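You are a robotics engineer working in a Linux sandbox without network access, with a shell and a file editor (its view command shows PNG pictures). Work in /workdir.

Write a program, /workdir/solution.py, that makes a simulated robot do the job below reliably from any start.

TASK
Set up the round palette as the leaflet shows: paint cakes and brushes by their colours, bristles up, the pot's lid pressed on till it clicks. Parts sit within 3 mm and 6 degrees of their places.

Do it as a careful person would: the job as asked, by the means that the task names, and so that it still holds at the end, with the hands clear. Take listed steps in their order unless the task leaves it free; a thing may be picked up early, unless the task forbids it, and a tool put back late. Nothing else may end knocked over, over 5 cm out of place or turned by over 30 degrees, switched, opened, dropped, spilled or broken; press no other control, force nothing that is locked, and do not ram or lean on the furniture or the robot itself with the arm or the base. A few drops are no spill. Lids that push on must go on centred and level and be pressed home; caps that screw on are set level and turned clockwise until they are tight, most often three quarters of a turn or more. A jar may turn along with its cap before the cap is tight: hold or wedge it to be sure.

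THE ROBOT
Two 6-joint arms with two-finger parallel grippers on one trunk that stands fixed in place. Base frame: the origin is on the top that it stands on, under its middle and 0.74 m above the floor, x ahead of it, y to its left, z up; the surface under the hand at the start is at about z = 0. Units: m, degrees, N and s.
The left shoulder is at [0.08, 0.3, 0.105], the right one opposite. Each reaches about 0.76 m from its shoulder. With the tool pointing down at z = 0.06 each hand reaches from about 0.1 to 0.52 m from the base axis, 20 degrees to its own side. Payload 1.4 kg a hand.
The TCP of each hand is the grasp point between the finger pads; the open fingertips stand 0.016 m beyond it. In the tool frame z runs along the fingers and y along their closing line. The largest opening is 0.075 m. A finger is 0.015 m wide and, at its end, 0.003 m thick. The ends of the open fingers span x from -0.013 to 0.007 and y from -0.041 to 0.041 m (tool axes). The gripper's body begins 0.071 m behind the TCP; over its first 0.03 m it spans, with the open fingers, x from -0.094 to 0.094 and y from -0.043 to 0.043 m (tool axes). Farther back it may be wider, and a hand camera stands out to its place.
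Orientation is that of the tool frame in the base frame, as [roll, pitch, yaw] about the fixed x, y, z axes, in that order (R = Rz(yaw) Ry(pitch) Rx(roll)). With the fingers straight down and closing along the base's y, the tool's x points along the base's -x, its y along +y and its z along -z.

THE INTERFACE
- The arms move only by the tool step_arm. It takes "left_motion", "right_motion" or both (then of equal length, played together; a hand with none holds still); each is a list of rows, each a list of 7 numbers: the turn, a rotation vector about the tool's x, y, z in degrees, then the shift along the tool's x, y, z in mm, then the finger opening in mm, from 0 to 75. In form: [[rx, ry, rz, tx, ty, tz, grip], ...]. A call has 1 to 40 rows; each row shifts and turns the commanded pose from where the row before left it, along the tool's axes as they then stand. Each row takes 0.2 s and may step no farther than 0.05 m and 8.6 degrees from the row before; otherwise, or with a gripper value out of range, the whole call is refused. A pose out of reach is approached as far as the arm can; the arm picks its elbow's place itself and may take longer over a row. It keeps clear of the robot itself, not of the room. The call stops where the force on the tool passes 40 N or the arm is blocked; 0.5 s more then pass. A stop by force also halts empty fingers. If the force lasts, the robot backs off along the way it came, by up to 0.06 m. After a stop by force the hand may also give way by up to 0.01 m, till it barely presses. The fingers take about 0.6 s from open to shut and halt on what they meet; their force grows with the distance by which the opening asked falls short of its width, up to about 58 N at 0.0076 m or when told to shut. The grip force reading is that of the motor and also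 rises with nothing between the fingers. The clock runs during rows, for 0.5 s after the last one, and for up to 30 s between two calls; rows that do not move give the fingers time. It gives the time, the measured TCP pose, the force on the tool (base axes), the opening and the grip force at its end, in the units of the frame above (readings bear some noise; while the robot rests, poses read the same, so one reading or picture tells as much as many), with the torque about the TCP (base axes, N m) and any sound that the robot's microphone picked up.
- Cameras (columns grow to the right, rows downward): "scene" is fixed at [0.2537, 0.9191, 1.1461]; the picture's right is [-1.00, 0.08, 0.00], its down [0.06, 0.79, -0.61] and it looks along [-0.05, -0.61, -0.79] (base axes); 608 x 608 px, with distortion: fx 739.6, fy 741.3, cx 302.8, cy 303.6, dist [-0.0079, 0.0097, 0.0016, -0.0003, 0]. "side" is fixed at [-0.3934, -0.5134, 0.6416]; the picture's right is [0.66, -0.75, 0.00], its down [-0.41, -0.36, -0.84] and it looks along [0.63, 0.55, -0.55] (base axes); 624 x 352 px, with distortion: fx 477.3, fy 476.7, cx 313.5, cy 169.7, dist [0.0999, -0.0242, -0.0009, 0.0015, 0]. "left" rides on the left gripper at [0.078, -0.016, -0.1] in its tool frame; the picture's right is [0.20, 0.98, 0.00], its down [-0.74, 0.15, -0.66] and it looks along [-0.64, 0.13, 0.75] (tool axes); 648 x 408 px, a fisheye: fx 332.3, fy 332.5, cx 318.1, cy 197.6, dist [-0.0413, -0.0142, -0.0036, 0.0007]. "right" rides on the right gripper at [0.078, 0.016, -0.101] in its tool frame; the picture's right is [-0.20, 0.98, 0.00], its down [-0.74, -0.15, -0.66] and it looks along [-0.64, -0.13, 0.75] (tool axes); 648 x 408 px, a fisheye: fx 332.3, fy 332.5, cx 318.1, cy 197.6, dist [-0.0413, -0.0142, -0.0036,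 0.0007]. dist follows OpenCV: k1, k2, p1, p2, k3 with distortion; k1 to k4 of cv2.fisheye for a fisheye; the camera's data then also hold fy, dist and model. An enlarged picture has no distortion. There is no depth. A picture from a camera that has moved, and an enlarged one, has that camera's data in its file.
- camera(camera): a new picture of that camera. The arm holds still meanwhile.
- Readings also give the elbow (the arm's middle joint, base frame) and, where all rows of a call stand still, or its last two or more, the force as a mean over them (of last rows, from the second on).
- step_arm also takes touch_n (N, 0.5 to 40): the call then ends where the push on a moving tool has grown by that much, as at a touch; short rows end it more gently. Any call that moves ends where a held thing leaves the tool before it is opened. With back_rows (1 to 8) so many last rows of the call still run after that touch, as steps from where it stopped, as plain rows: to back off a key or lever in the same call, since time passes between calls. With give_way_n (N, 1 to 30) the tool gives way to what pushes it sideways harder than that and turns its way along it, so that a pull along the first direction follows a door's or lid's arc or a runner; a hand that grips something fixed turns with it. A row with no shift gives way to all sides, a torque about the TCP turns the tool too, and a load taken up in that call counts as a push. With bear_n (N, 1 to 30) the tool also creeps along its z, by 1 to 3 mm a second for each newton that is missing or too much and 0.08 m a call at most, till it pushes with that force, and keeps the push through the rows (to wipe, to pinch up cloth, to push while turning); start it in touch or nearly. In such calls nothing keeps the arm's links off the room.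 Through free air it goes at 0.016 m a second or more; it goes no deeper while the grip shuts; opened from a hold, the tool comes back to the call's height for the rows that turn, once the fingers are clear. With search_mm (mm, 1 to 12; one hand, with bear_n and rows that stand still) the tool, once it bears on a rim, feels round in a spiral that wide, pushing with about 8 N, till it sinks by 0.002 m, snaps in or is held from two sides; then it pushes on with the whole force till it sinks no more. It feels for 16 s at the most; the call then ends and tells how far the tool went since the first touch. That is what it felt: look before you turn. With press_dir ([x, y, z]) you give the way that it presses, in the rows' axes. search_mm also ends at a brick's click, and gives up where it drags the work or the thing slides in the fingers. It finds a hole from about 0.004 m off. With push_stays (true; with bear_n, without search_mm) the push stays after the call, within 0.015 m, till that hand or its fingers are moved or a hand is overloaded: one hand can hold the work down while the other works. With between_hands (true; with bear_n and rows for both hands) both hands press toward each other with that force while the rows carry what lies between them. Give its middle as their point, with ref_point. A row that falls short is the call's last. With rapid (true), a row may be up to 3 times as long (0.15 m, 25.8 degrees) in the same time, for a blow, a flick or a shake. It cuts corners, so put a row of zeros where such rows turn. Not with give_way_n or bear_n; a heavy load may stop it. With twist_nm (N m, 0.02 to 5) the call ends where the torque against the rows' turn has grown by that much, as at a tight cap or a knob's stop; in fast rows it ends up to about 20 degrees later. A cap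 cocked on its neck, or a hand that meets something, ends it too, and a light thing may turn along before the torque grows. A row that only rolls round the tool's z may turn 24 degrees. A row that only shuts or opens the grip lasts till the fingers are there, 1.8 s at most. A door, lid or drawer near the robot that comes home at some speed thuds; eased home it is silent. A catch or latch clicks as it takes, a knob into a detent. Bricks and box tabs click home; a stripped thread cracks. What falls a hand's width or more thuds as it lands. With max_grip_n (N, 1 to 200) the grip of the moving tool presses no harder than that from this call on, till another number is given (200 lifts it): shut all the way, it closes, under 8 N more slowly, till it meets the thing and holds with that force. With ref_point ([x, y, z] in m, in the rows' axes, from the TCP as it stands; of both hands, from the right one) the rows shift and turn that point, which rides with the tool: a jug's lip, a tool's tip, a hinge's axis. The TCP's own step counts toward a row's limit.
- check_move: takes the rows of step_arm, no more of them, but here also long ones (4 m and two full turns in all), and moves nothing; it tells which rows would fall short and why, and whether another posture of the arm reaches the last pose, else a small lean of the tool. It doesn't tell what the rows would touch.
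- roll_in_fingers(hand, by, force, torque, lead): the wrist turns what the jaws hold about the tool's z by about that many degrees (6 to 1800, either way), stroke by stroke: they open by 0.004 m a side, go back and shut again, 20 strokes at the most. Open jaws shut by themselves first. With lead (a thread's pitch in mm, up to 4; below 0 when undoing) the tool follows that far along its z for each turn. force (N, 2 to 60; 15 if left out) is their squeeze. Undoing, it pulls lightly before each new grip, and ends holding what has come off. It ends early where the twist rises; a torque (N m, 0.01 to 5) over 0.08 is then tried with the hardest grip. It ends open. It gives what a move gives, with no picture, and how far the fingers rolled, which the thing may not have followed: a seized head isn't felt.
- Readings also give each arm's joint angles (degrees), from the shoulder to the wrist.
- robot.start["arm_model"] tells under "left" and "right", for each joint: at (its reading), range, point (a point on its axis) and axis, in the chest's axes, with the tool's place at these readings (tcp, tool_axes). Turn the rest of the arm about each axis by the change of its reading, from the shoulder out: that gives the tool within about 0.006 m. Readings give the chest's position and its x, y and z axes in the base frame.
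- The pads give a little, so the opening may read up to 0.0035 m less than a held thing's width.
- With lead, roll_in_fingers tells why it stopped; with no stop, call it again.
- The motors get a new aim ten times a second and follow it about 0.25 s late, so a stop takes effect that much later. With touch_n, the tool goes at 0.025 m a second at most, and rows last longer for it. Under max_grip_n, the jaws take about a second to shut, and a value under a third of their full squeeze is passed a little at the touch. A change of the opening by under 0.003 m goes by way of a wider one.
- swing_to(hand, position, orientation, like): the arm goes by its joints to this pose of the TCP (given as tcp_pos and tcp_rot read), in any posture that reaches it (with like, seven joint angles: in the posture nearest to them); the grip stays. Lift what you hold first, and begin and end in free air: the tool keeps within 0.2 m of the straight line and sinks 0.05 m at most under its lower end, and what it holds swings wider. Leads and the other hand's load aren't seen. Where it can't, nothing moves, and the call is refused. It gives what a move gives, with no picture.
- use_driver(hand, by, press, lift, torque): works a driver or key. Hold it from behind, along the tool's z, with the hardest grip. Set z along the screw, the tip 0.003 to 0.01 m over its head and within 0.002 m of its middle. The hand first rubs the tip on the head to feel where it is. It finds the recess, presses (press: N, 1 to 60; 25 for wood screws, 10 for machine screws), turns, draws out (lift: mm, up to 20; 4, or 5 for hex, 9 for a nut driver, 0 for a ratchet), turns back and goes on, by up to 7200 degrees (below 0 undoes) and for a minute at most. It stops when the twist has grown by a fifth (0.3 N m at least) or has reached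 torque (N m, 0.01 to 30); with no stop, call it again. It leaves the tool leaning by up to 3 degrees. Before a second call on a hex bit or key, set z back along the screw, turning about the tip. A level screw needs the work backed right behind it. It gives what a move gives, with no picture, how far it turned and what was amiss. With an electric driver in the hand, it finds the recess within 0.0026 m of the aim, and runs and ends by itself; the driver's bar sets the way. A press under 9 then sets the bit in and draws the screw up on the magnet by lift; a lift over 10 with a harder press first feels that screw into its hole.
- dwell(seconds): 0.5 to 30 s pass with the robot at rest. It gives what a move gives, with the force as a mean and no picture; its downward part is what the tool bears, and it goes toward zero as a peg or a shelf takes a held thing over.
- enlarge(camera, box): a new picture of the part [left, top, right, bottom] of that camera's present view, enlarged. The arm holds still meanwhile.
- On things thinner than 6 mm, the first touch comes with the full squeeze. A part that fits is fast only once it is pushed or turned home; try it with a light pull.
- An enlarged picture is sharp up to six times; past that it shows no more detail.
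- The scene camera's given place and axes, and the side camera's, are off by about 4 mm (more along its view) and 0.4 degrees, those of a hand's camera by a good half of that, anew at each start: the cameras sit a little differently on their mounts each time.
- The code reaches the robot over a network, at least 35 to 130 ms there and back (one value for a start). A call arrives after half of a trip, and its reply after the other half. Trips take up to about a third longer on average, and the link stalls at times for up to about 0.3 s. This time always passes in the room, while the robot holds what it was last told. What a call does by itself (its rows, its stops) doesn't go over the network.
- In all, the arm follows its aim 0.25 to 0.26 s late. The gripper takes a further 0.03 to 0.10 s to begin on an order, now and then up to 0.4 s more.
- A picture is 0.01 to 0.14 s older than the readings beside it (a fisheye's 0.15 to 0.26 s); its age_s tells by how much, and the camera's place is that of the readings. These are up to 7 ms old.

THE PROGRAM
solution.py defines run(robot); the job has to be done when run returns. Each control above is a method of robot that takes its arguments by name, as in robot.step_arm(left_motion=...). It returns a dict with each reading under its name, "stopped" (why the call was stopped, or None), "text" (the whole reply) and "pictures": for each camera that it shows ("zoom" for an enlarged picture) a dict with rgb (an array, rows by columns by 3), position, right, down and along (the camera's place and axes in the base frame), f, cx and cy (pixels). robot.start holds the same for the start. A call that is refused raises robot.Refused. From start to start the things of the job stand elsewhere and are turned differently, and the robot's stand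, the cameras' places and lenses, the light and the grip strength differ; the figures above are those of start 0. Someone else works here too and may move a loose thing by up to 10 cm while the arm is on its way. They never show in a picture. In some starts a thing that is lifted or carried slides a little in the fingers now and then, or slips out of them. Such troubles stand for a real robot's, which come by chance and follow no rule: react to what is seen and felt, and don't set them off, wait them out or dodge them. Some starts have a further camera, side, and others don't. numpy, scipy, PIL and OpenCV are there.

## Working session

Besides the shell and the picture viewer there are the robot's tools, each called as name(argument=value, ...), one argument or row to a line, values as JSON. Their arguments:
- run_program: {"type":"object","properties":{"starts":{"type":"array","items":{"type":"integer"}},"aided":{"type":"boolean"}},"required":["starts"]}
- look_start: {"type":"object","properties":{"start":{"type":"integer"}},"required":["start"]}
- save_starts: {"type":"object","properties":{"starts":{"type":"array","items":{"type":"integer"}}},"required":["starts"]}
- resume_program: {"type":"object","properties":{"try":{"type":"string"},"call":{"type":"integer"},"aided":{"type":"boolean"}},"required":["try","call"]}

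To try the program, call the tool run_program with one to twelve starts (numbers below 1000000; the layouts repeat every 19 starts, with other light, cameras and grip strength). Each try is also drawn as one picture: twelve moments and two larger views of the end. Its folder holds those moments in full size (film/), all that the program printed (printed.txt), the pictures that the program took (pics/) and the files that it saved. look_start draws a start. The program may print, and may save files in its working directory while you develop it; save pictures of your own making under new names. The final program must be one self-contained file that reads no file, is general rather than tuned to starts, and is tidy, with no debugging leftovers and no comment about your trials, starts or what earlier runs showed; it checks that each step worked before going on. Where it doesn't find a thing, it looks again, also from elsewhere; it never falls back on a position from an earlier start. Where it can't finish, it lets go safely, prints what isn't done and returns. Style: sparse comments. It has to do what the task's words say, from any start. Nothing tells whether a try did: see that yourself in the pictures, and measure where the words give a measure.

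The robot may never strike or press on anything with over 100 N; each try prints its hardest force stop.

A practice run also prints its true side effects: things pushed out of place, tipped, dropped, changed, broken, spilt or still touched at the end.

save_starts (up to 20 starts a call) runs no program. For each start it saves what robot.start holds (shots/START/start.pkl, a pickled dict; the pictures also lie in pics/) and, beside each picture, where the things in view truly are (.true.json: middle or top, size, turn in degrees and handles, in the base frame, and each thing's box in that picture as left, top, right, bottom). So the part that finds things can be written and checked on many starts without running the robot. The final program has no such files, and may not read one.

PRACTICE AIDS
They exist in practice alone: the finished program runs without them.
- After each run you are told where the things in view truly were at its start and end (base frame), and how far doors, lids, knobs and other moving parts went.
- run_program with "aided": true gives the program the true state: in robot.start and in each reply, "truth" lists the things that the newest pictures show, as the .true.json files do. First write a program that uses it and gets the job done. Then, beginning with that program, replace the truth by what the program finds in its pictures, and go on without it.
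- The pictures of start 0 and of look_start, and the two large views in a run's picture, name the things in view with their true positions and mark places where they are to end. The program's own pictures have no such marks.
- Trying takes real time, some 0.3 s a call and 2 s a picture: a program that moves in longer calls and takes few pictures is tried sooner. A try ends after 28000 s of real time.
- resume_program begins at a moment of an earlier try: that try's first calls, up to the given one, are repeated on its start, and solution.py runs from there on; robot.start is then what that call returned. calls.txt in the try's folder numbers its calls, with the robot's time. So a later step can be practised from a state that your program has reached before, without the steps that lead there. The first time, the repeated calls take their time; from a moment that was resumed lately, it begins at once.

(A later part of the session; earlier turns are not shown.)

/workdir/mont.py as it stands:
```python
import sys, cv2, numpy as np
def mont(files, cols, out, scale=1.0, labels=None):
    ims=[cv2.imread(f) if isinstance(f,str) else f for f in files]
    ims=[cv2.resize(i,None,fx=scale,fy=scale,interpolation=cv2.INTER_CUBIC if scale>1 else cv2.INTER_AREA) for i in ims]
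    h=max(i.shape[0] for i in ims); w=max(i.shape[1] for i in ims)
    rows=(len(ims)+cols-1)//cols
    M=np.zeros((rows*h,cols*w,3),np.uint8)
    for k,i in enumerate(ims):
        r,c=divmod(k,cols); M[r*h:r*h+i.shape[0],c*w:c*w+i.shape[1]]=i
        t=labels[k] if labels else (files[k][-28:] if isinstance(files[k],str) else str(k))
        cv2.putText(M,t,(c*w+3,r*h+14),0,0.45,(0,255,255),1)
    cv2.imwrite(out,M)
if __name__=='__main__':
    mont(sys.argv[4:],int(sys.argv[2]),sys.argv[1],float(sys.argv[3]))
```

```bash
cd /workdir; cat > geo0.py <<'E'
import numpy as np, cv2, json
from scipy.optimize import least_squares
P='runs/002_start2/pics/'
def load(n):
    c=json.load(open(P+n+'.json')); c['im']=cv2.imread(P+n+'.png'); 
    c['R']=np.array([c['right'],c['down'],c['along']]).T; c['p']=np.array(c['position']); return c
def back(c,u,v,z):
    d=c['R']@np.array([(u-c['cx'])/c['f'],(v-c['cy'])/c['f'],1]); return c['p']+d*(z-c['p'][2])/d[2]
c=load('008_zoom')
inner=dict(pink=(124,236),red=(101,318),orange=(134,398),yellow=(215,453),white=(323,464),grey=(424,430),black=(490,359),brown=(502,275),green=(462,200),teal=(383,153),blue=(285,144),purple=(191,173))
outer=dict(pink=(80,221),red=(51,323),orange=(90,424),yellow=(192,494),white=(329,510),grey=(457,464),black=(538,375),brown=(552,269),green=(501,177),teal=(402,119),blue=(281,107),purple=(164,144))
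z=0.022
I=np.array([back(c,*v,z)[:2] for v in inner.values()]); O=np.array([back(c,*v,z)[:2] for v in outer.values()])
m=I.mean(0); print(m,O.mean(0))
for k,i,o in zip(inner,I-m,O-m): print(k,np.hypot(*i).round(4),np.degrees(np.arctan2(i[1],i[0])).round(1),np.hypot(*o).round(4),np.degrees(np.arctan2(o[1],o[0])).round(1))
for n,(u,v),zz in (('pot',(233,272),0.032),('dish',(348,351),0.028),('blue',(317,155),.062),('yel',(368,185),.062),('red',(420,216),.062)):
    print(n,back(c,u,v,zz)[:2]-m)
E
python3 geo0.py; python3 mont.py v/a.png 2 1.5 runs/003_start2/pics/00[1-4]_right.png
```

```text
[ 0.30683906 -0.18963656] [ 0.30681261 -0.18987567]
pink 0.097 14.9 0.1215 14.8
red 0.0977 44.9 0.1216 44.8
orange 0.0974 74.7 0.1216 74.6
yellow 0.0973 104.6 0.1212 104.6
white 0.0966 134.7 0.1215 134.9
grey 0.0972 164.7 0.1213 165.1
black 0.0975 -165.1 0.1219 -165.0
brown 0.0974 -135.2 0.1222 -135.0
green 0.0975 -105.2 0.1221 -105.3
teal 0.0974 -75.3 0.1218 -75.3
blue 0.0967 -45.3 0.1217 -45.4
purple 0.0971 -15.2 0.1212 -15.1
pot [0.03106619 0.01459865]
dish [-0.04033436  0.01523223]
blue [ 0.028143   -0.04828843]
yel [-0.00310324 -0.04860579]
red [-0.03450112 -0.04872627][ WARN:0@0.006] global loadsave.cpp:275 findDecoder imread_('runs/003_start2/pics/00[1-4]_right.png'): can't open/read file: check file path/integrity
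Traceback (most recent call last):
  File "/workdir/mont.py", line 14, in <module>
    mont(sys.argv[4:],int(sys.argv[2]),sys.argv[1],float(sys.argv[3]))
    ~~~~^^^^^^^^^^^^^^^^^^^^^^^^^^^^^^^^^^^^^^^^^^^^^^^^^^^^^^^^^^^^^^
  File "/workdir/mont.py", line 4, in mont
    ims=[cv2.resize(i,None,fx=scale,fy=scale,interpolation=cv2.INTER_CUBIC if scale>1 else cv2.INTER_AREA) for i in ims]
         ~~~~~~~~~~^^^^^^^^^^^^^^^^^^^^^^^^^^^^^^^^^^^^^^^^^^^^^^^^^^^^^^^^^^^^^^^^^^^^^^^^^^^^^^^^^^^^^^^
cv2.error: OpenCV(4.12.0) /io/opencv/modules/imgproc/src/resize.cpp:4208: error: (-215:Assertion failed) !ssize.empty() in function 'resize'
```

View /workdir/v/a.png

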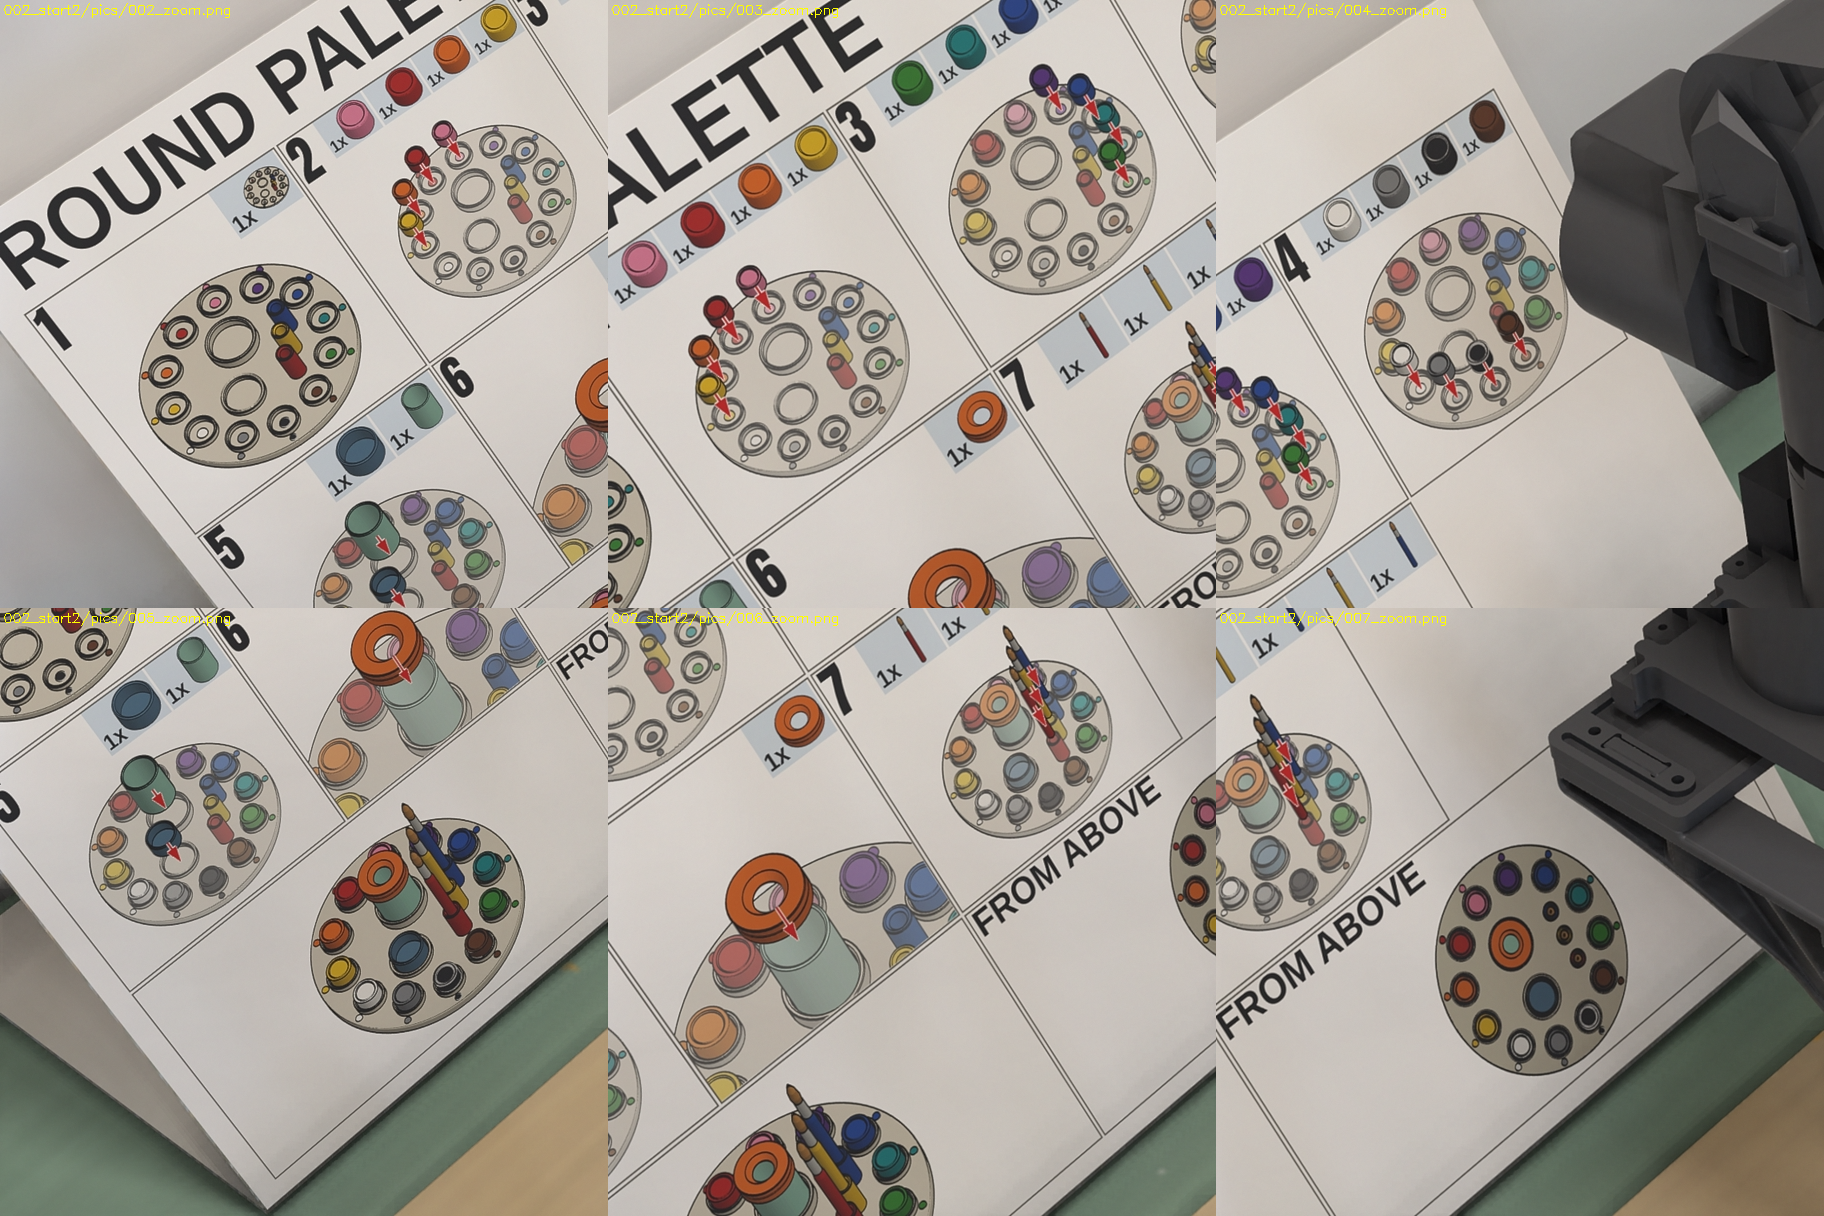

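```bash
cd /workdir; ls runs/003_start2/pics/ | tr '\n' ' '; rm v/a.png; python3 mont.py v/a.png 2 1.2 $(ls runs/003_start2/pics/*_right.png | tail -4)
```

```text
000_left.json 000_left.png 000_right.json 000_right.png 000_scene.json 000_scene.png 000_side.json 000_side.png 122_right.json 122_right.png 125_right.json 125_right.png 127_right.json 127_right.png 129_right.json 129_right.png 
```

View /workdir/v/a.png

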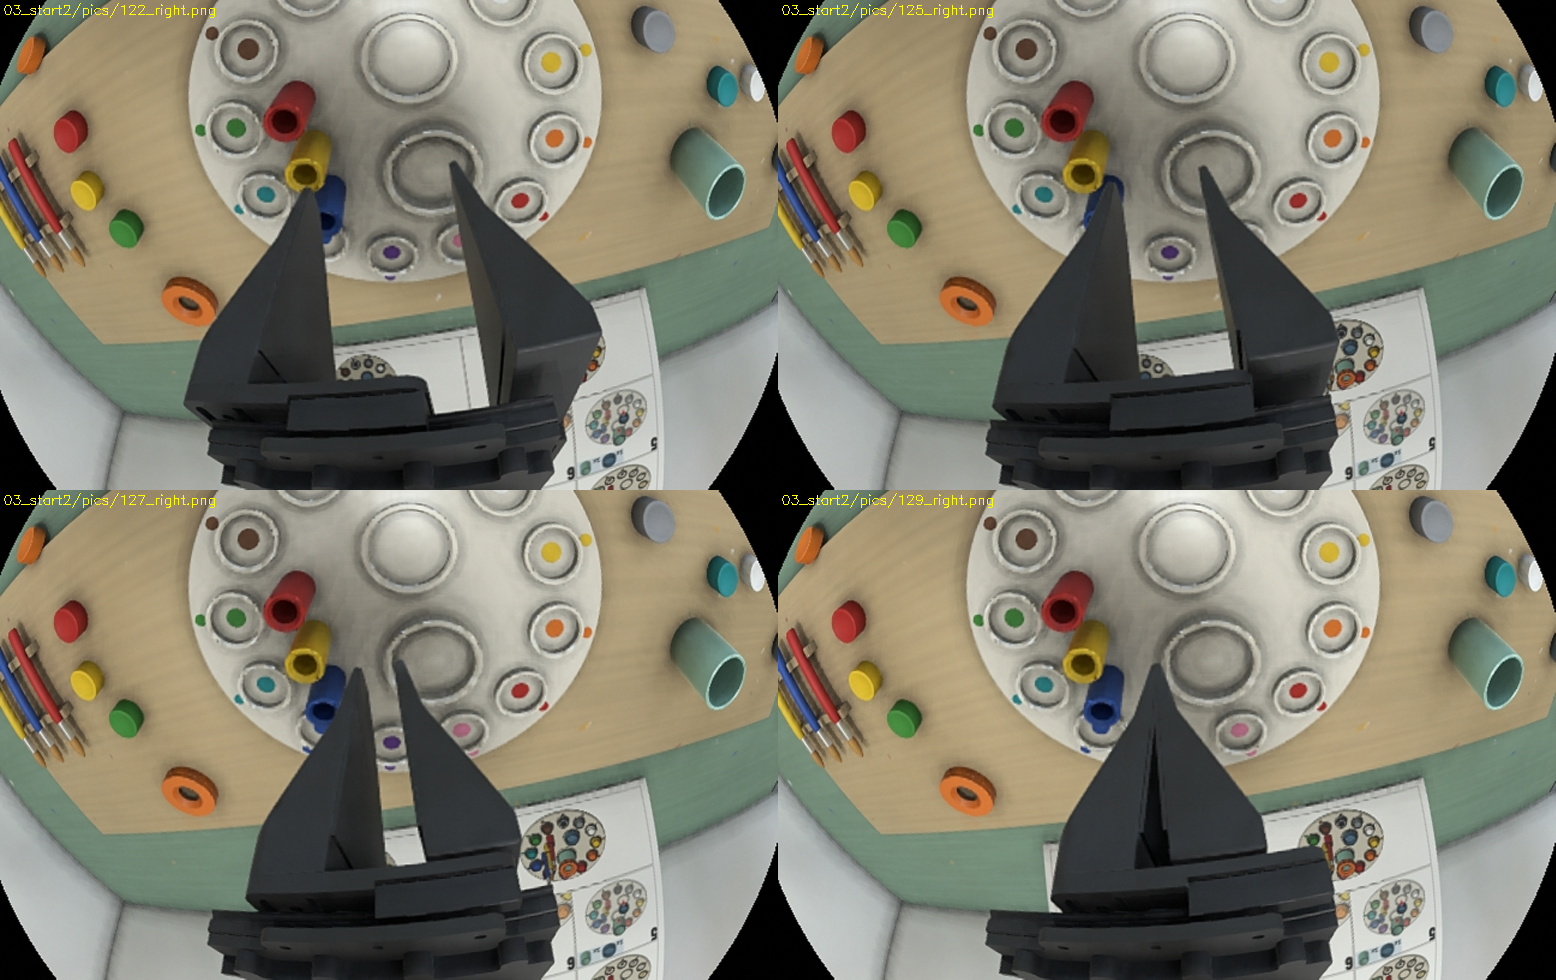

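```bash
cd /workdir; cat > exlib.py <<'E'
import numpy as np, pickle, time, cv2
from scipy.spatial.transform import Rotation as Rot
DOWN=np.diag([-1.,1,-1])
BASE={'left':np.array([.06,.3]),'right':np.array([.06,-.3])}
def rz(a): return Rot.from_euler('z',a,degrees=True).as_matrix()
def ry(a): return Rot.from_euler('y',a,degrees=True).as_matrix()
def rx(a): return Rot.from_euler('x',a,degrees=True).as_matrix()
class X:
    def __init__(s,robot):
        s.robot=robot; s.r=robot.start; s.g={'left':75,'right':75}; s.log=[]; s.n=0
    def pose(s,h):
        return np.array(s.r[h+'_tcp_pos']), Rot.from_euler('xyz',s.r[h+'_tcp_rot'],degrees=True).as_matrix()
    def rows(s,h,p,R,step=.035,g=None):
        p0,R0=s.pose(h)
        if R is None: R=R0
        p=np.array(p,float)
        rv=Rot.from_matrix(R0.T@R).as_rotvec()
        n=int(max(1,np.ceil(np.linalg.norm(p-p0)/step),np.ceil(np.degrees(np.linalg.norm(rv))/8)))
        out=[]; Rc=R0
        for i in range(n):
            out.append([*np.degrees(rv/n),*(Rc.T@(p-p0)/n*1000),s.g[h]])
            Rc=Rc@Rot.from_rotvec(rv/n).as_matrix()
        return [[float(x) for x in r] for r in out]
    def step(s,h,rows,**k):
        s.r=s.robot.step_arm(**{h+'_motion':rows},**k)
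        s.log.append(('step',h,rows,k,{a:b for a,b in s.r.items() if a not in('pictures','text')}))
        if s.r['stopped']: print('stopped',s.r['stopped'])
        return s.r
    def go(s,h,p,R=None,step=.035,fix=1,**k):
        rows=s.rows(h,p,R,step)
        for i in range(0,len(rows),40): s.step(h,rows[i:i+40],**k)
        for i in range(fix):
            if np.linalg.norm(s.pose(h)[0]-p)>.0015 and not s.r['stopped']: s.step(h,s.rows(h,p,R,step),**k)
        return s.r
    def grip(s,h,g,**k):
        s.g[h]=g; return s.step(h,[[0,0,0,0,0,0,g]],**k)
    def pic(s,c,box=None,tag=''):
        if box is None: r=s.robot.camera(camera=c); p=r['pictures'][c]
        else: r=s.robot.enlarge(camera=c,box=[int(b) for b in box]); p=r['pictures']['zoom']
        s.log.append(('pic',c,box,tag,p,{a:b for a,b in s.r.items() if a not in('pictures','text')},r.get('truth')))
        return p
    def proj(s,c,P):
        p=s.robot.start['pictures'][c]; d=np.array(P)-p['position']; z=d@p['along']
        return np.array([p['cx']+p['f']*(d@p['right'])/z,p['cy']+p['f']*(d@p['down'])/z])
    def zoom(s,c,P,half=50,tag=''):
        u,v=s.proj(c,P); H,W=s.robot.start['pictures'][c]['rgb'].shape[:2]
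        u=np.clip(u,half,W-half); v=np.clip(v,half,H-half)
        return s.pic(c,[u-half,v-half,u+half,v+half],tag)
    def save(s): pickle.dump(s.log,open('log.pkl','wb'))
E
cat exlib.py > solution.py; cat >> solution.py <<'E'
def run(robot):
    x=X(robot)
    T=robot.start['truth']
    oy=[t for t in T if t['name']=='round brush'][0]['centre'][1]+.352
    C=np.array([.305,oy+.005,.022])
    rng=np.random.default_rng(1)
    x.go('left',[.2,.58,.2],rz(60)@DOWN); x.go('right',[.2,-.58,.2],rz(-60)@DOWN)
    x.zoom('scene',C,90,'palette'); x.zoom('side',C,80,'palette')
    for t in T:
        if t['name']=='paint cake' and t['tilt']>0: x.zoom('scene',t['centre'],40,'tilt')
    x.zoom('scene',[.287,oy-.352,.028],60,'brush')
    for h,sg in (('right',-1),('left',1)):
        x.go(h,[.3,sg*.3,.2],DOWN)
        k=0
        while k<22:
            az=np.degrees(np.arctan2(*(C[:2]-BASE[h])[::-1]))
            yaw=az+rng.uniform(-95,95); pit=rng.uniform(-35,25); rol=rng.uniform(-25,25)
            R=rz(yaw)@ry(pit)@rx(rol)@DOWN
            if k<6: R=rz(yaw)@DOWN
            d=rng.uniform(.07,.2)
            al=R@np.array([-.5,0,.87])
            p=C+np.r_[rng.uniform(-.05,.05,2),0]-al*d
            if p[2]<.1 or (p+R@[.1,0,-.1])[2]<.1 or (p+R@[-.1,0,-.07])[2]<.11 or (p+R@[-.044,0,-.2])[0]>.46: continue
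            c=robot.check_move(**{h+'_motion':x.rows(h,p,R)[:40]})
            if 'short' in c['text']: continue
            x.go(h,p,R,fix=0); x.pic(h,tag='cal'); k+=1
            if k in (1,2):
                for ax,a in ((0,6),(0,-6),(1,6),(1,-6),(2,8),(2,-8)):
                    row=[0,0,0,0,0,0,75]; row[ax]=a; r2=list(row); r2[ax]=-a
                    x.step(h,[row,[0,0,0,0,0,0,75],r2]); x.pic(h,tag='hyst')
        x.go(h,[.3,sg*.3,.2],DOWN)
        x.go(h,[.2,sg*.58,.2],rz(sg*60)@DOWN)
    x.save()
E
```

```text
(no output)
```

run_program(
  starts=[4,0],
  aided=true,
)

```text
start 4: the program ran to its end; ended at 155 s after 292 calls; force stops 0; side effects: none; picture: runs/004_start4/film.png
truly, at the start (base frame, m): paint cake middle [0.295, -0.343, 0.02], turned -90.0 degrees; paint cake middle [0.192, -0.326, 0.02], turned 26.0 degrees; paint cake middle [0.226, -0.278, 0.02], turned -90.0 degrees; paint cake middle [0.154, 0.338, 0.015], turned -92.0 degrees; paint cake middle [0.247, 0.285, 0.02], turned 165.0 degrees; paint cake middle [0.139, 0.079, 0.008], turned -179.0 degrees; paint cake middle [0.328, 0.162, 0.02], turned -123.0 degrees; paint cake middle [0.291, -0.293, 0.02], turned 100.0 degrees; paint cake middle [0.142, 0.17, 0.008], turned 104.0 degrees; paint cake middle [0.149, 0.264, 0.008], turned -42.0 degrees; paint cake middle [0.318, 0.108, 0.02], turned -114.0 degrees; paint cake middle [0.297, 0.228, 0.02], turned -90.0 degrees; round brush middle [0.287, -0.452, 0.028], turned -90.0 degrees; round brush middle [0.287, -0.498, 0.028], turned -90.0 degrees; round brush middle [0.287, -0.406, 0.028], turned -90.0 degrees; rinsing pot middle [0.407, 0.128, 0.04], turned -90.0 degrees
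truly, at the end (base frame, m): paint cake middle [0.295, -0.343, 0.02], turned -90.0 degrees; paint cake middle [0.192, -0.326, 0.02], turned 26.0 degrees; paint cake middle [0.226, -0.278, 0.02], turned -90.0 degrees; paint cake middle [0.154, 0.338, 0.015], turned -92.0 degrees; paint cake middle [0.247, 0.285, 0.02], turned 165.0 degrees; paint cake middle [0.139, 0.079, 0.008], turned -179.0 degrees; paint cake middle [0.328, 0.162, 0.02], turned -123.0 degrees; paint cake middle [0.291, -0.293, 0.02], turned 100.0 degrees; paint cake middle [0.142, 0.17, 0.008], turned 104.0 degrees; paint cake middle [0.149, 0.264, 0.008], turned -42.0 degrees; paint cake middle [0.318, 0.108, 0.02], turned -114.0 degrees; paint cake middle [0.297, 0.228, 0.02], turned -90.0 degrees; round brush middle [0.287, -0.452, 0.028], turned -90.0 degrees; round brush middle [0.287, -0.498, 0.028], turned -90.0 degrees; round brush middle [0.287, -0.406, 0.028], turned -90.0 degrees; rinsing pot middle [0.407, 0.128, 0.04], turned -90.0 degrees

start 0: the program ran to its end; ended at 150 s after 263 calls; force stops 0; side effects: none; picture: runs/004_start0/film.png
truly, at the start (base frame, m): paint cake middle [0.3, -0.258, 0.02], turned 51.0 degrees; paint cake middle [0.154, -0.194, 0.008], turned -7.0 degrees; paint cake middle [0.226, -0.178, 0.02], turned -90.0 degrees; paint cake middle [0.164, 0.434, 0.016], turned 141.0 degrees; paint cake middle [0.281, 0.48, 0.008], turned -66.0 degrees; paint cake middle [0.244, 0.225, 0.02], turned 76.0 degrees; paint cake middle [0.294, 0.263, 0.02], turned -90.0 degrees; paint cake middle [0.327, -0.158, 0.02], turned -55.0 degrees; paint cake middle [0.161, 0.257, 0.014], turned 134.0 degrees; paint cake middle [0.132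, 0.371, 0.008], turned 119.0 degrees; paint cake middle [0.294, 0.214, 0.02], turned 104.0 degrees; paint cake middle [0.274, 0.353, 0.02], turned -161.0 degrees; round brush middle [0.287, -0.352, 0.028], turned -90.0 degrees; round brush middle [0.287, -0.398, 0.028], turned -90.0 degrees; round brush middle [0.287, -0.306, 0.028], turned -90.0 degrees; rinsing pot middle [0.433, 0.26, 0.04], turned 26.0 degrees
truly, at the end (base frame, m): paint cake middle [0.3, -0.258, 0.02], turned 51.0 degrees; paint cake middle [0.154, -0.194, 0.008], turned -7.0 degrees; paint cake middle [0.226, -0.178, 0.02], turned -90.0 degrees; paint cake middle [0.164, 0.434, 0.016], turned 141.0 degrees; paint cake middle [0.281, 0.48, 0.008], turned -66.0 degrees; paint cake middle [0.244, 0.225, 0.02], turned 76.0 degrees; paint cake middle [0.294, 0.263, 0.02], turned -90.0 degrees; paint cake middle [0.327, -0.158, 0.02], turned -55.0 degrees; paint cake middle [0.161, 0.257, 0.014], turned 134.0 degrees; paint cake middle [0.132, 0.371, 0.008], turned 119.0 degrees; paint cake middle [0.294, 0.214, 0.02], turned 104.0 degrees; paint cake middle [0.274, 0.353, 0.02], turned -161.0 degrees; round brush middle [0.287, -0.352, 0.028], turned -90.0 degrees; round brush middle [0.287, -0.398, 0.028], turned -90.0 degrees; round brush middle [0.287, -0.306, 0.028], turned -90.0 degrees; rinsing pot middle [0.433, 0.26, 0.04], turned 26.0 degrees
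```

```bash
cd /workdir; ls runs; ls -la runs/*_start4
```

```text
002_start2
003_start2
004_start0
004_start4
total 58424
drwxr-xr-x 4 agent agent     4096 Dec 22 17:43 .
drwxr-xr-x 6 agent agent     4096 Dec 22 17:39 ..
-rw-r--r-- 1 agent agent     5990 Jan  1  1970 calls.txt
drwxr-xr-x 2 agent agent     4096 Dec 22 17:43 film
-rw-r--r-- 1 agent agent  1334290 Jan  1  1970 film.png
-rw-r--r-- 1 agent agent 58457042 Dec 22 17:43 log.pkl
drwxr-xr-x 2 agent agent     4096 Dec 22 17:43 pics
-rw-r--r-- 1 agent agent        0 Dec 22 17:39 printed.txt
-rw-r--r-- 1 agent agent     4168 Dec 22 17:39 solution.py
```

```bash
cd /workdir; df -h . | tail -1; cat > tl.py <<'E'
import pickle, numpy as np, cv2
from mont import mont
def pics(run): return [e for e in pickle.load(open(f'runs/{run}/log.pkl','rb')) if e[0]=='pic']
def bgr(p): return np.ascontiguousarray(p['rgb'][...,::-1])
E
python3 -c "
from tl import *
a=pics('004_start4'); b=pics('004_start0')
mont([bgr(e[4]) for e in a[:4]+b[:1]+b[2:3]],3,'v/a.png')
"
```

```text
/dev/vda        252G  1.6G   80G   2% /
```

View /workdir/v/a.png

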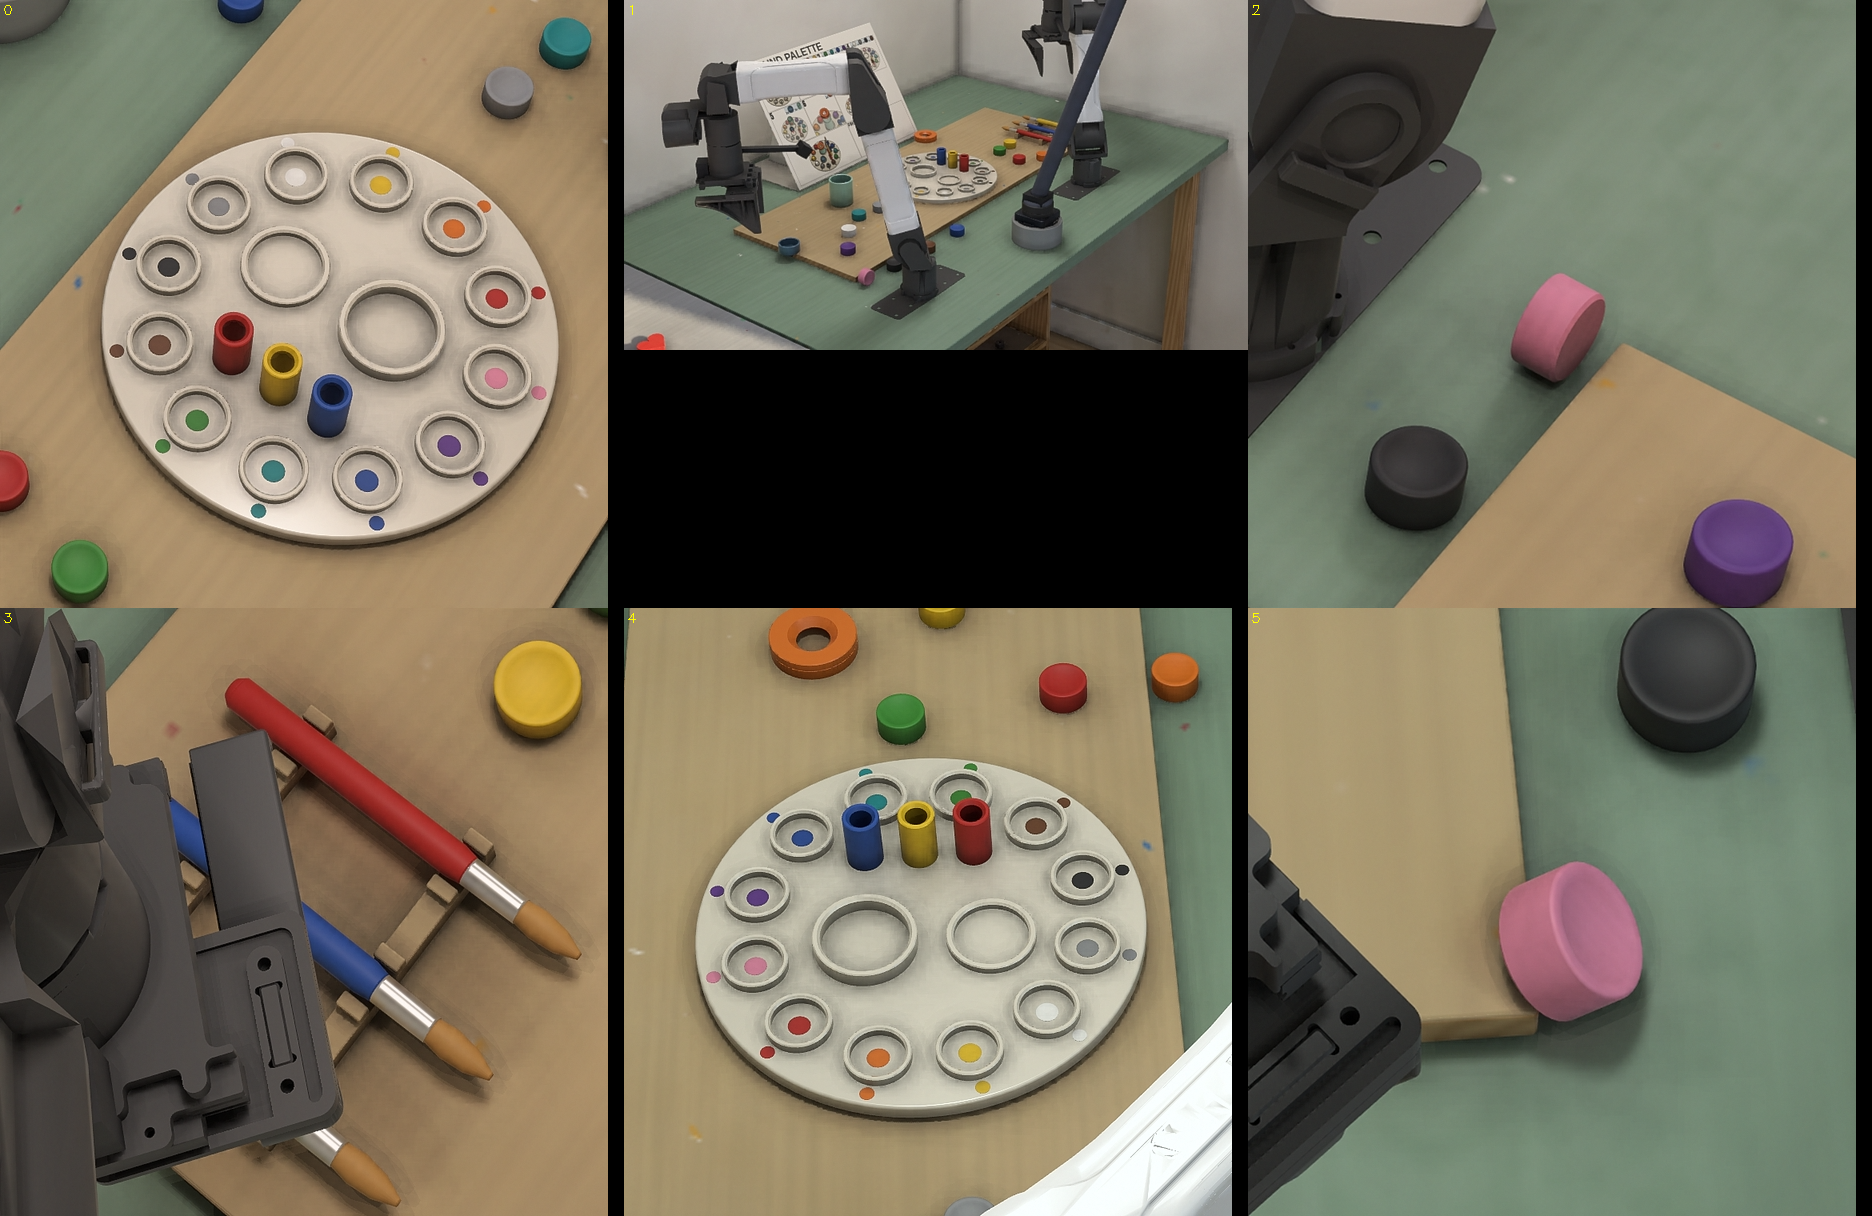

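```bash
mkdir -p /workdir/src; cd /workdir; cat > col0.py <<'E'
import pickle, json, numpy as np, cv2
names='yellow orange red pink purple blue teal green brown black grey white'.split()
def proj(p,P):
    d=np.array(P)-p['position']; x,y,z=d@p['right'],d@p['down'],d@p['along']; x/=z;y/=z
    k=p['dist']; r2=x*x+y*y; s=1+k[0]*r2+k[1]*r2*r2
    return p['cx']+p['f']*x*s,p['cy']+p['fy']*y*s
for s in (0,1,2,4,7,9,10,12,14,15,16,18):
    st=pickle.load(open(f'shots/{s}/start.pkl','rb')); p=st['pictures']['scene']
    T=json.load(open(f'shots/{s}/pics/000_scene.true.json'))['things']
    oy=T[12]['centre'][1]+.352
    out=[]
    for n,t in zip(names,T):
        b=t['box']; u,v=(b[0]+b[2])//2,(b[1]+b[3])//2
        out.append('%3d,%3d,%3d'%tuple(np.median(p['rgb'][v-3:v+3,u-3:u+4].reshape(-1,3),0)))
    print('%2d'%s,' '.join(out))
print('  ',' '.join('%11s'%n for n in names))
E
python3 col0.py
cat > geo1.py <<'E'
from tl import *
from scipy.optimize import least_squares
import json
def back(c,uv,z):
    d=c['along']+c['right']*(uv[0]-c['cx'])/c['f']+c['down']*(uv[1]-c['cy'])/c['f']; return c['position']+d*(z-c['position'][2])/d[2]
for run,pts in (('004_start4',dict(pink=(496,378),red=(496,298),white=(296,176),black=(168,267),green=(197,420),blue=(366,481))),('004_start0',dict(pink=(131,358),red=(175,417),white=(423,403),black=(458,272),teal=(252,194),blue=(178,230)))):
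    c=pics(run)[0][4]
    P={k:back(c,v,.022)[:2] for k,v in pts.items()}
    print(run,(P['pink']+P['black'])/2,np.linalg.norm(P['pink']-P['black'])/2,(P['white']+P['blue'])/2,np.linalg.norm(P['white']-P['blue'])/2,np.degrees(np.arctan2(*(P['pink']-P['black'])[::-1])))
E
python3 geo1.py
```

```text
 0 199,168, 43 196,106, 40 160, 50, 43 138, 85,102  81, 59,107  57, 83,146  50,133,132  65,128, 57  81, 54, 36  36, 36, 36 130,134,132 204,206,197
 1 169,139, 39 154, 84, 40 119, 37, 33 163, 99,119  76, 50,101  43, 65,120  39,108,109  45, 86, 39  83, 56, 41  41, 40, 41 110,110,112 181,178,173
004_start4 [ 0.32076132 -0.09508543] 0.09779489454811283 [ 0.32070218 -0.09477927] 0.09803114946708756 15.205241579089618
004_start0 [0.31088114 0.01145058] 0.09790812230334954 [0.31060801 0.01127308] 0.09781583825799894 14.546357093433066Traceback (most recent call last):
  File "/workdir/col0.py", line 13, in <module>
    b=t['box']; u,v=(b[0]+b[2])//2,(b[1]+b[3])//2
      ~^^^^^^^
KeyError: 'box'
```

```bash
cd /workdir; cat > src/a_base.py <<'E'
import numpy as np
import cv2
from scipy.optimize import least_squares, linear_sum_assignment
from scipy.spatial.transform import Rotation

X, Y, Z = np.eye(3)
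DOWN = np.diag([-1.0, 1.0, -1.0])


def unit(v):
    v = np.asarray(v, float)
    return v / np.maximum(np.linalg.norm(v, axis=-1, keepdims=True), 1e-12)


def norm(v):
    return float(np.linalg.norm(v))


def turn(axis, degrees):
    return Rotation.from_rotvec(np.asarray(axis, float) * np.radians(degrees)).as_matrix()


def rotvec(R):
    return Rotation.from_matrix(R).as_rotvec()


def angle(a, b):
    return float(np.degrees(np.arccos(np.clip(unit(a) @ unit(b), -1, 1))))


def bearing(v):
    return float(np.degrees(np.arctan2(v[1], v[0])))


def wrap(degrees):
    return (degrees + 180) % 360 - 180


def heading(degrees):
    a = np.radians(degrees)
    return np.array([np.cos(a), np.sin(a), 0.0])


def align(a, b):
    """The shortest turn that takes direction a to direction b."""
    c = np.cross(a, b)
    if norm(c) < 1e-9:
        c = np.cross(a, X if abs(a[0]) < 0.9 else Y)
    return turn(unit(c), angle(a, b))


def pose(p=(0, 0, 0), R=np.eye(3)):
    T = np.eye(4)
    T[:3, :3], T[:3, 3] = R, p
    return T


def inv(T):
    return pose(-T[:3, :3].T @ T[:3, 3], T[:3, :3].T)


def apply(T, P):
    return np.asarray(P, float) @ T[:3, :3].T + T[:3, 3]


def shifted(T, d):
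    return pose(T[:3, 3] + d, T[:3, :3])


def nudge(d, centre):
    """The motion that turns by d[3:] about centre and shifts by d[:3]."""
    R = cv2.Rodrigues(np.asarray(d[3:], float))[0]
    return pose(centre - R @ centre + d[:3], R)


def blend(A, B, t):
    R = A[:3, :3] @ Rotation.from_rotvec(t * rotvec(A[:3, :3].T @ B[:3, :3])).as_matrix()
    return pose(A[:3, 3] + t * (B[:3, 3] - A[:3, 3]), R)


def gap(A, B):
    return norm(A[:3, 3] - B[:3, 3]), float(np.degrees(norm(rotvec(A[:3, :3].T @ B[:3, :3]))))


class View:
    """A picture with its lens and the best known pose of its camera."""

    def __init__(self, picture):
        self.rgb = np.asarray(picture['rgb'])
        self.height, self.width = self.rgb.shape[:2]
        self.f = np.array([picture['f'], picture.get('fy', picture['f'])])
        self.c = np.array([picture['cx'], picture['cy']])
        self.model = picture.get('model')
        self.dist = np.array(picture.get('dist', [0.0] * 5), float)
        axes = np.array([picture['right'], picture['down'], picture['along']], float).T
        self.T = pose(picture['position'], Rotation.from_matrix(axes).as_matrix())
        self.smooth = cv2.GaussianBlur(self.rgb.astype(np.float32), (0, 0), 0.8)
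        self.free = np.zeros((self.height, self.width), np.uint8)
        self.free[2:-2, 2:-2] = 1
        if self.model == 'fisheye':
            black = (self.rgb.max(2) < 6).astype(np.uint8)
            black[:, self.width // 5:-self.width // 5] = 0
            self.free[cv2.dilate(black, np.ones((7, 7), np.uint8)) > 0] = 0
        self.gain = np.ones(3)

    @property
    def eye(self):
        return self.T[:3, 3]

    def project(self, P):
        q = (np.asarray(P, float) - self.eye) @ self.T[:3, :3]
        k = self.dist
        if self.model == 'fisheye':
            r = np.maximum(np.hypot(q[..., 0], q[..., 1]), 1e-9)
            t = np.arctan2(r, q[..., 2])
            s = np.minimum(t, 1.3) ** 2
            xy = q[..., :2] * (t * (1 + s * (k[0] + s * (k[1] + s * (k[2] + s * k[3])))) / r)[..., None]
        else:
            xy = q[..., :2] / np.maximum(q[..., 2:], 1e-3)
            if self.model:
                x, y = xy[..., 0], xy[..., 1]
                s = np.minimum(x * x + y * y, 1.0)
                g = 1 + s * (k[0] + s * (k[1] + s * k[4]))
                xy = np.stack([x * g + 2 * k[2] * x * y + k[3] * (s + 2 * x * x),
                               y * g + k[2] * (s + 2 * y * y) + 2 * k[3] * x * y], -1)
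        return xy * self.f + self.c

    def rays(self, uv):
        xy = ((np.asarray(uv, float) - self.c) / self.f).reshape(-1, 1, 2)
        if self.model == 'fisheye':
            xy = cv2.fisheye.undistortPoints(xy, np.eye(3), self.dist[:4])
        elif self.model:
            xy = cv2.undistortPoints(xy, np.eye(3), self.dist)
        d = np.concatenate([xy[:, 0], np.ones((len(xy), 1))], 1)
        return (unit(d) @ self.T[:3, :3].T).reshape(np.shape(uv)[:-1] + (3,))

    def on_level(self, uv, z):
        d = self.rays(uv)
        return self.eye + d * ((z - self.eye[2]) / np.minimum(d[..., 2:], -0.05))

    def sample(self, uv, image=None):
        image = self.smooth if image is None else image
        flat = np.asarray(uv, np.float32).reshape(-1, 2)
        out = np.zeros((len(flat),) + image.shape[2:], np.float32)
        for i in range(0, len(flat), 30000):
            part = np.clip(flat[None, i:i + 30000], -9000, 9000)
            out[i:i + 30000] = cv2.remap(image, part, None, cv2.INTER_LINEAR, borderMode=cv2.BORDER_REPLICATE)[0]
        return out.reshape(np.shape(uv)[:-1] + image.shape[2:])

    def open_at(self, uv):
        i = np.rint(np.clip(uv, 0, [self.width - 1, self.height - 1])).astype(int)
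        return self.free[i[..., 1], i[..., 0]] > 0
E
cat > geo2.py <<'E'
from tl import *
import json,sys
exec(open('src/a_base.py').read())
P='runs/002_start2/pics/'
def load(n):
    c=json.load(open(P+n+'.json')); c['rgb']=cv2.imread(P+n+'.png')[...,::-1]; return View(c)
order='pink red orange yellow white grey black brown green teal blue purple'.split()
def circ(c,r,z,n=90):
    a=np.linspace(0,2*np.pi,n); return np.c_[c[0]+r*np.cos(a),c[1]+r*np.sin(a),np.full(n,z)]
def dotfit(v,T,rin=.006,rout=.0037,Ro=.1225):
    # returns centroid pairs
    out=[]
    for i,n in enumerate(order):
        for R,r in ((.098,rin),(Ro,rout)):
            c=heading(15+30*i)*R
            g=np.stack(np.meshgrid(np.linspace(-1.5,1.5,61),np.linspace(-1.5,1.5,61)),-1)*r
            W=np.concatenate([g+c[:2],np.zeros((61,61,1))],-1)
            uv=v.project(apply(T,W)); 
            if not v.open_at(uv).all(): continue
            im=v.sample(uv); rr=np.linalg.norm(g,axis=-1)/r
            ci=np.median(im[rr<.5],0); co=np.median(im[(rr>1.3)&(rr<1.5)],0)
            s=((im-co)@(ci-co))/((ci-co)@(ci-co)); m=(s>.5)&(rr<1.45)&(np.linalg.norm(im-co-s[...,None]*(ci-co),axis=-1)<25)
            pts=g[m]; cov=np.cov(pts.T); e=np.sqrt(np.linalg.eigvalsh(cov))*2
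            if e[0]/e[1]>.93: out.append((c,v.project(apply(T,np.r_[pts.mean(0)+c[:2],0])),R,e.mean()))
    return out
def solve(v,T):
    for it in range(4):
        o=dotfit(v,T)
        def f(d):
            return np.concatenate([v.project(apply(nudge(d[:6],T[:3,3])@T,c*(1 if R<.1 else d[6]/R)))-uv for c,uv,R,e in o])
        s=least_squares(f,[0,0,0,0,0,0,.1225],loss='soft_l1',f_scale=.3); T=nudge(s.x[:6],T[:3,3])@T
    print(len(o),'rms',np.std(s.fun).round(2),'Ro',s.x[6].round(5),'r',np.mean([e for c,uv,R,e in o if R<.1]).round(5),np.mean([e for c,uv,R,e in o if R>.1]).round(5),T[:3,3].round(4),np.degrees(rotvec(T[:3,:3])).round(2))
    return T
v8=load('008_zoom'); v9=load('009_zoom')
T2=solve(v8,pose([.3068,-.1897,.022],turn(Z,-.2)))
v4=View(pics('004_start4')[0][4]); T4=solve(v4,pose([.3207,-.095,.022],turn(Z,.2)))
v0=View(pics('004_start0')[0][4]); T0=solve(v0,pose([.3107,.0113,.022],turn(Z,-.4)))
def draw(v,T,C,sc=3,crop=None):
    im=cv2.resize(np.ascontiguousarray(v.rgb[...,::-1]),None,fx=sc,fy=sc,interpolation=cv2.INTER_CUBIC)
    for c in C:
        for p in (v.project(apply(T,c))+.5)*sc-.5: cv2.circle(im,(int(p[0]*8),int(p[1]*8)),8,(255,0,255),-1,cv2.LINE_AA,3)
    return im if crop is None else im[crop[1]*sc:crop[3]*sc,crop[0]*sc:crop[2]*sc]
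C=[]
for i in range(12):
    c=heading(15+30*i)*.098; C+=[circ(c,.019,.006,40),circ(c,.0155,0,20),circ(c,.0155,.005,20)]
for x in (.0285,-.003,-.0345):
    c=(x,-.05); C+=[circ(c,.0105,.036,24),circ(c,.0065,.034,16),circ(c,.0105,0,24)]
C+=[circ((.032,.014),.0295,.01,60),circ((.032,.014),.0255,0,40),circ((-.04,.014),.025,.006,60),circ((-.04,.014),.0215,0,40),circ((0,0),.13,0,200),circ((0,0),.13,-.01,200)]
if __name__=='__main__':
    cv2.imwrite('v/a.png',np.vstack([draw(v9,T2,C,3,(0,40,608,608))]))
E
python3 geo2.py
```

```text
13 rms 0.04 Ro 0.12237 r 0.00638 0.00412 [ 0.3094 -0.1925  0.0171] [ 0.11  0.35 -0.3 ]
19 rms 0.21 Ro 0.12243 r 0.0064 0.00414 [ 0.3202 -0.0938  0.0197] [-0.03 -0.17  0.04]
13 rms 0.08 Ro 0.1223 r 0.00642 0.0042 [0.3108 0.011  0.0216] [ 0.18 -0.14 -0.36]
```

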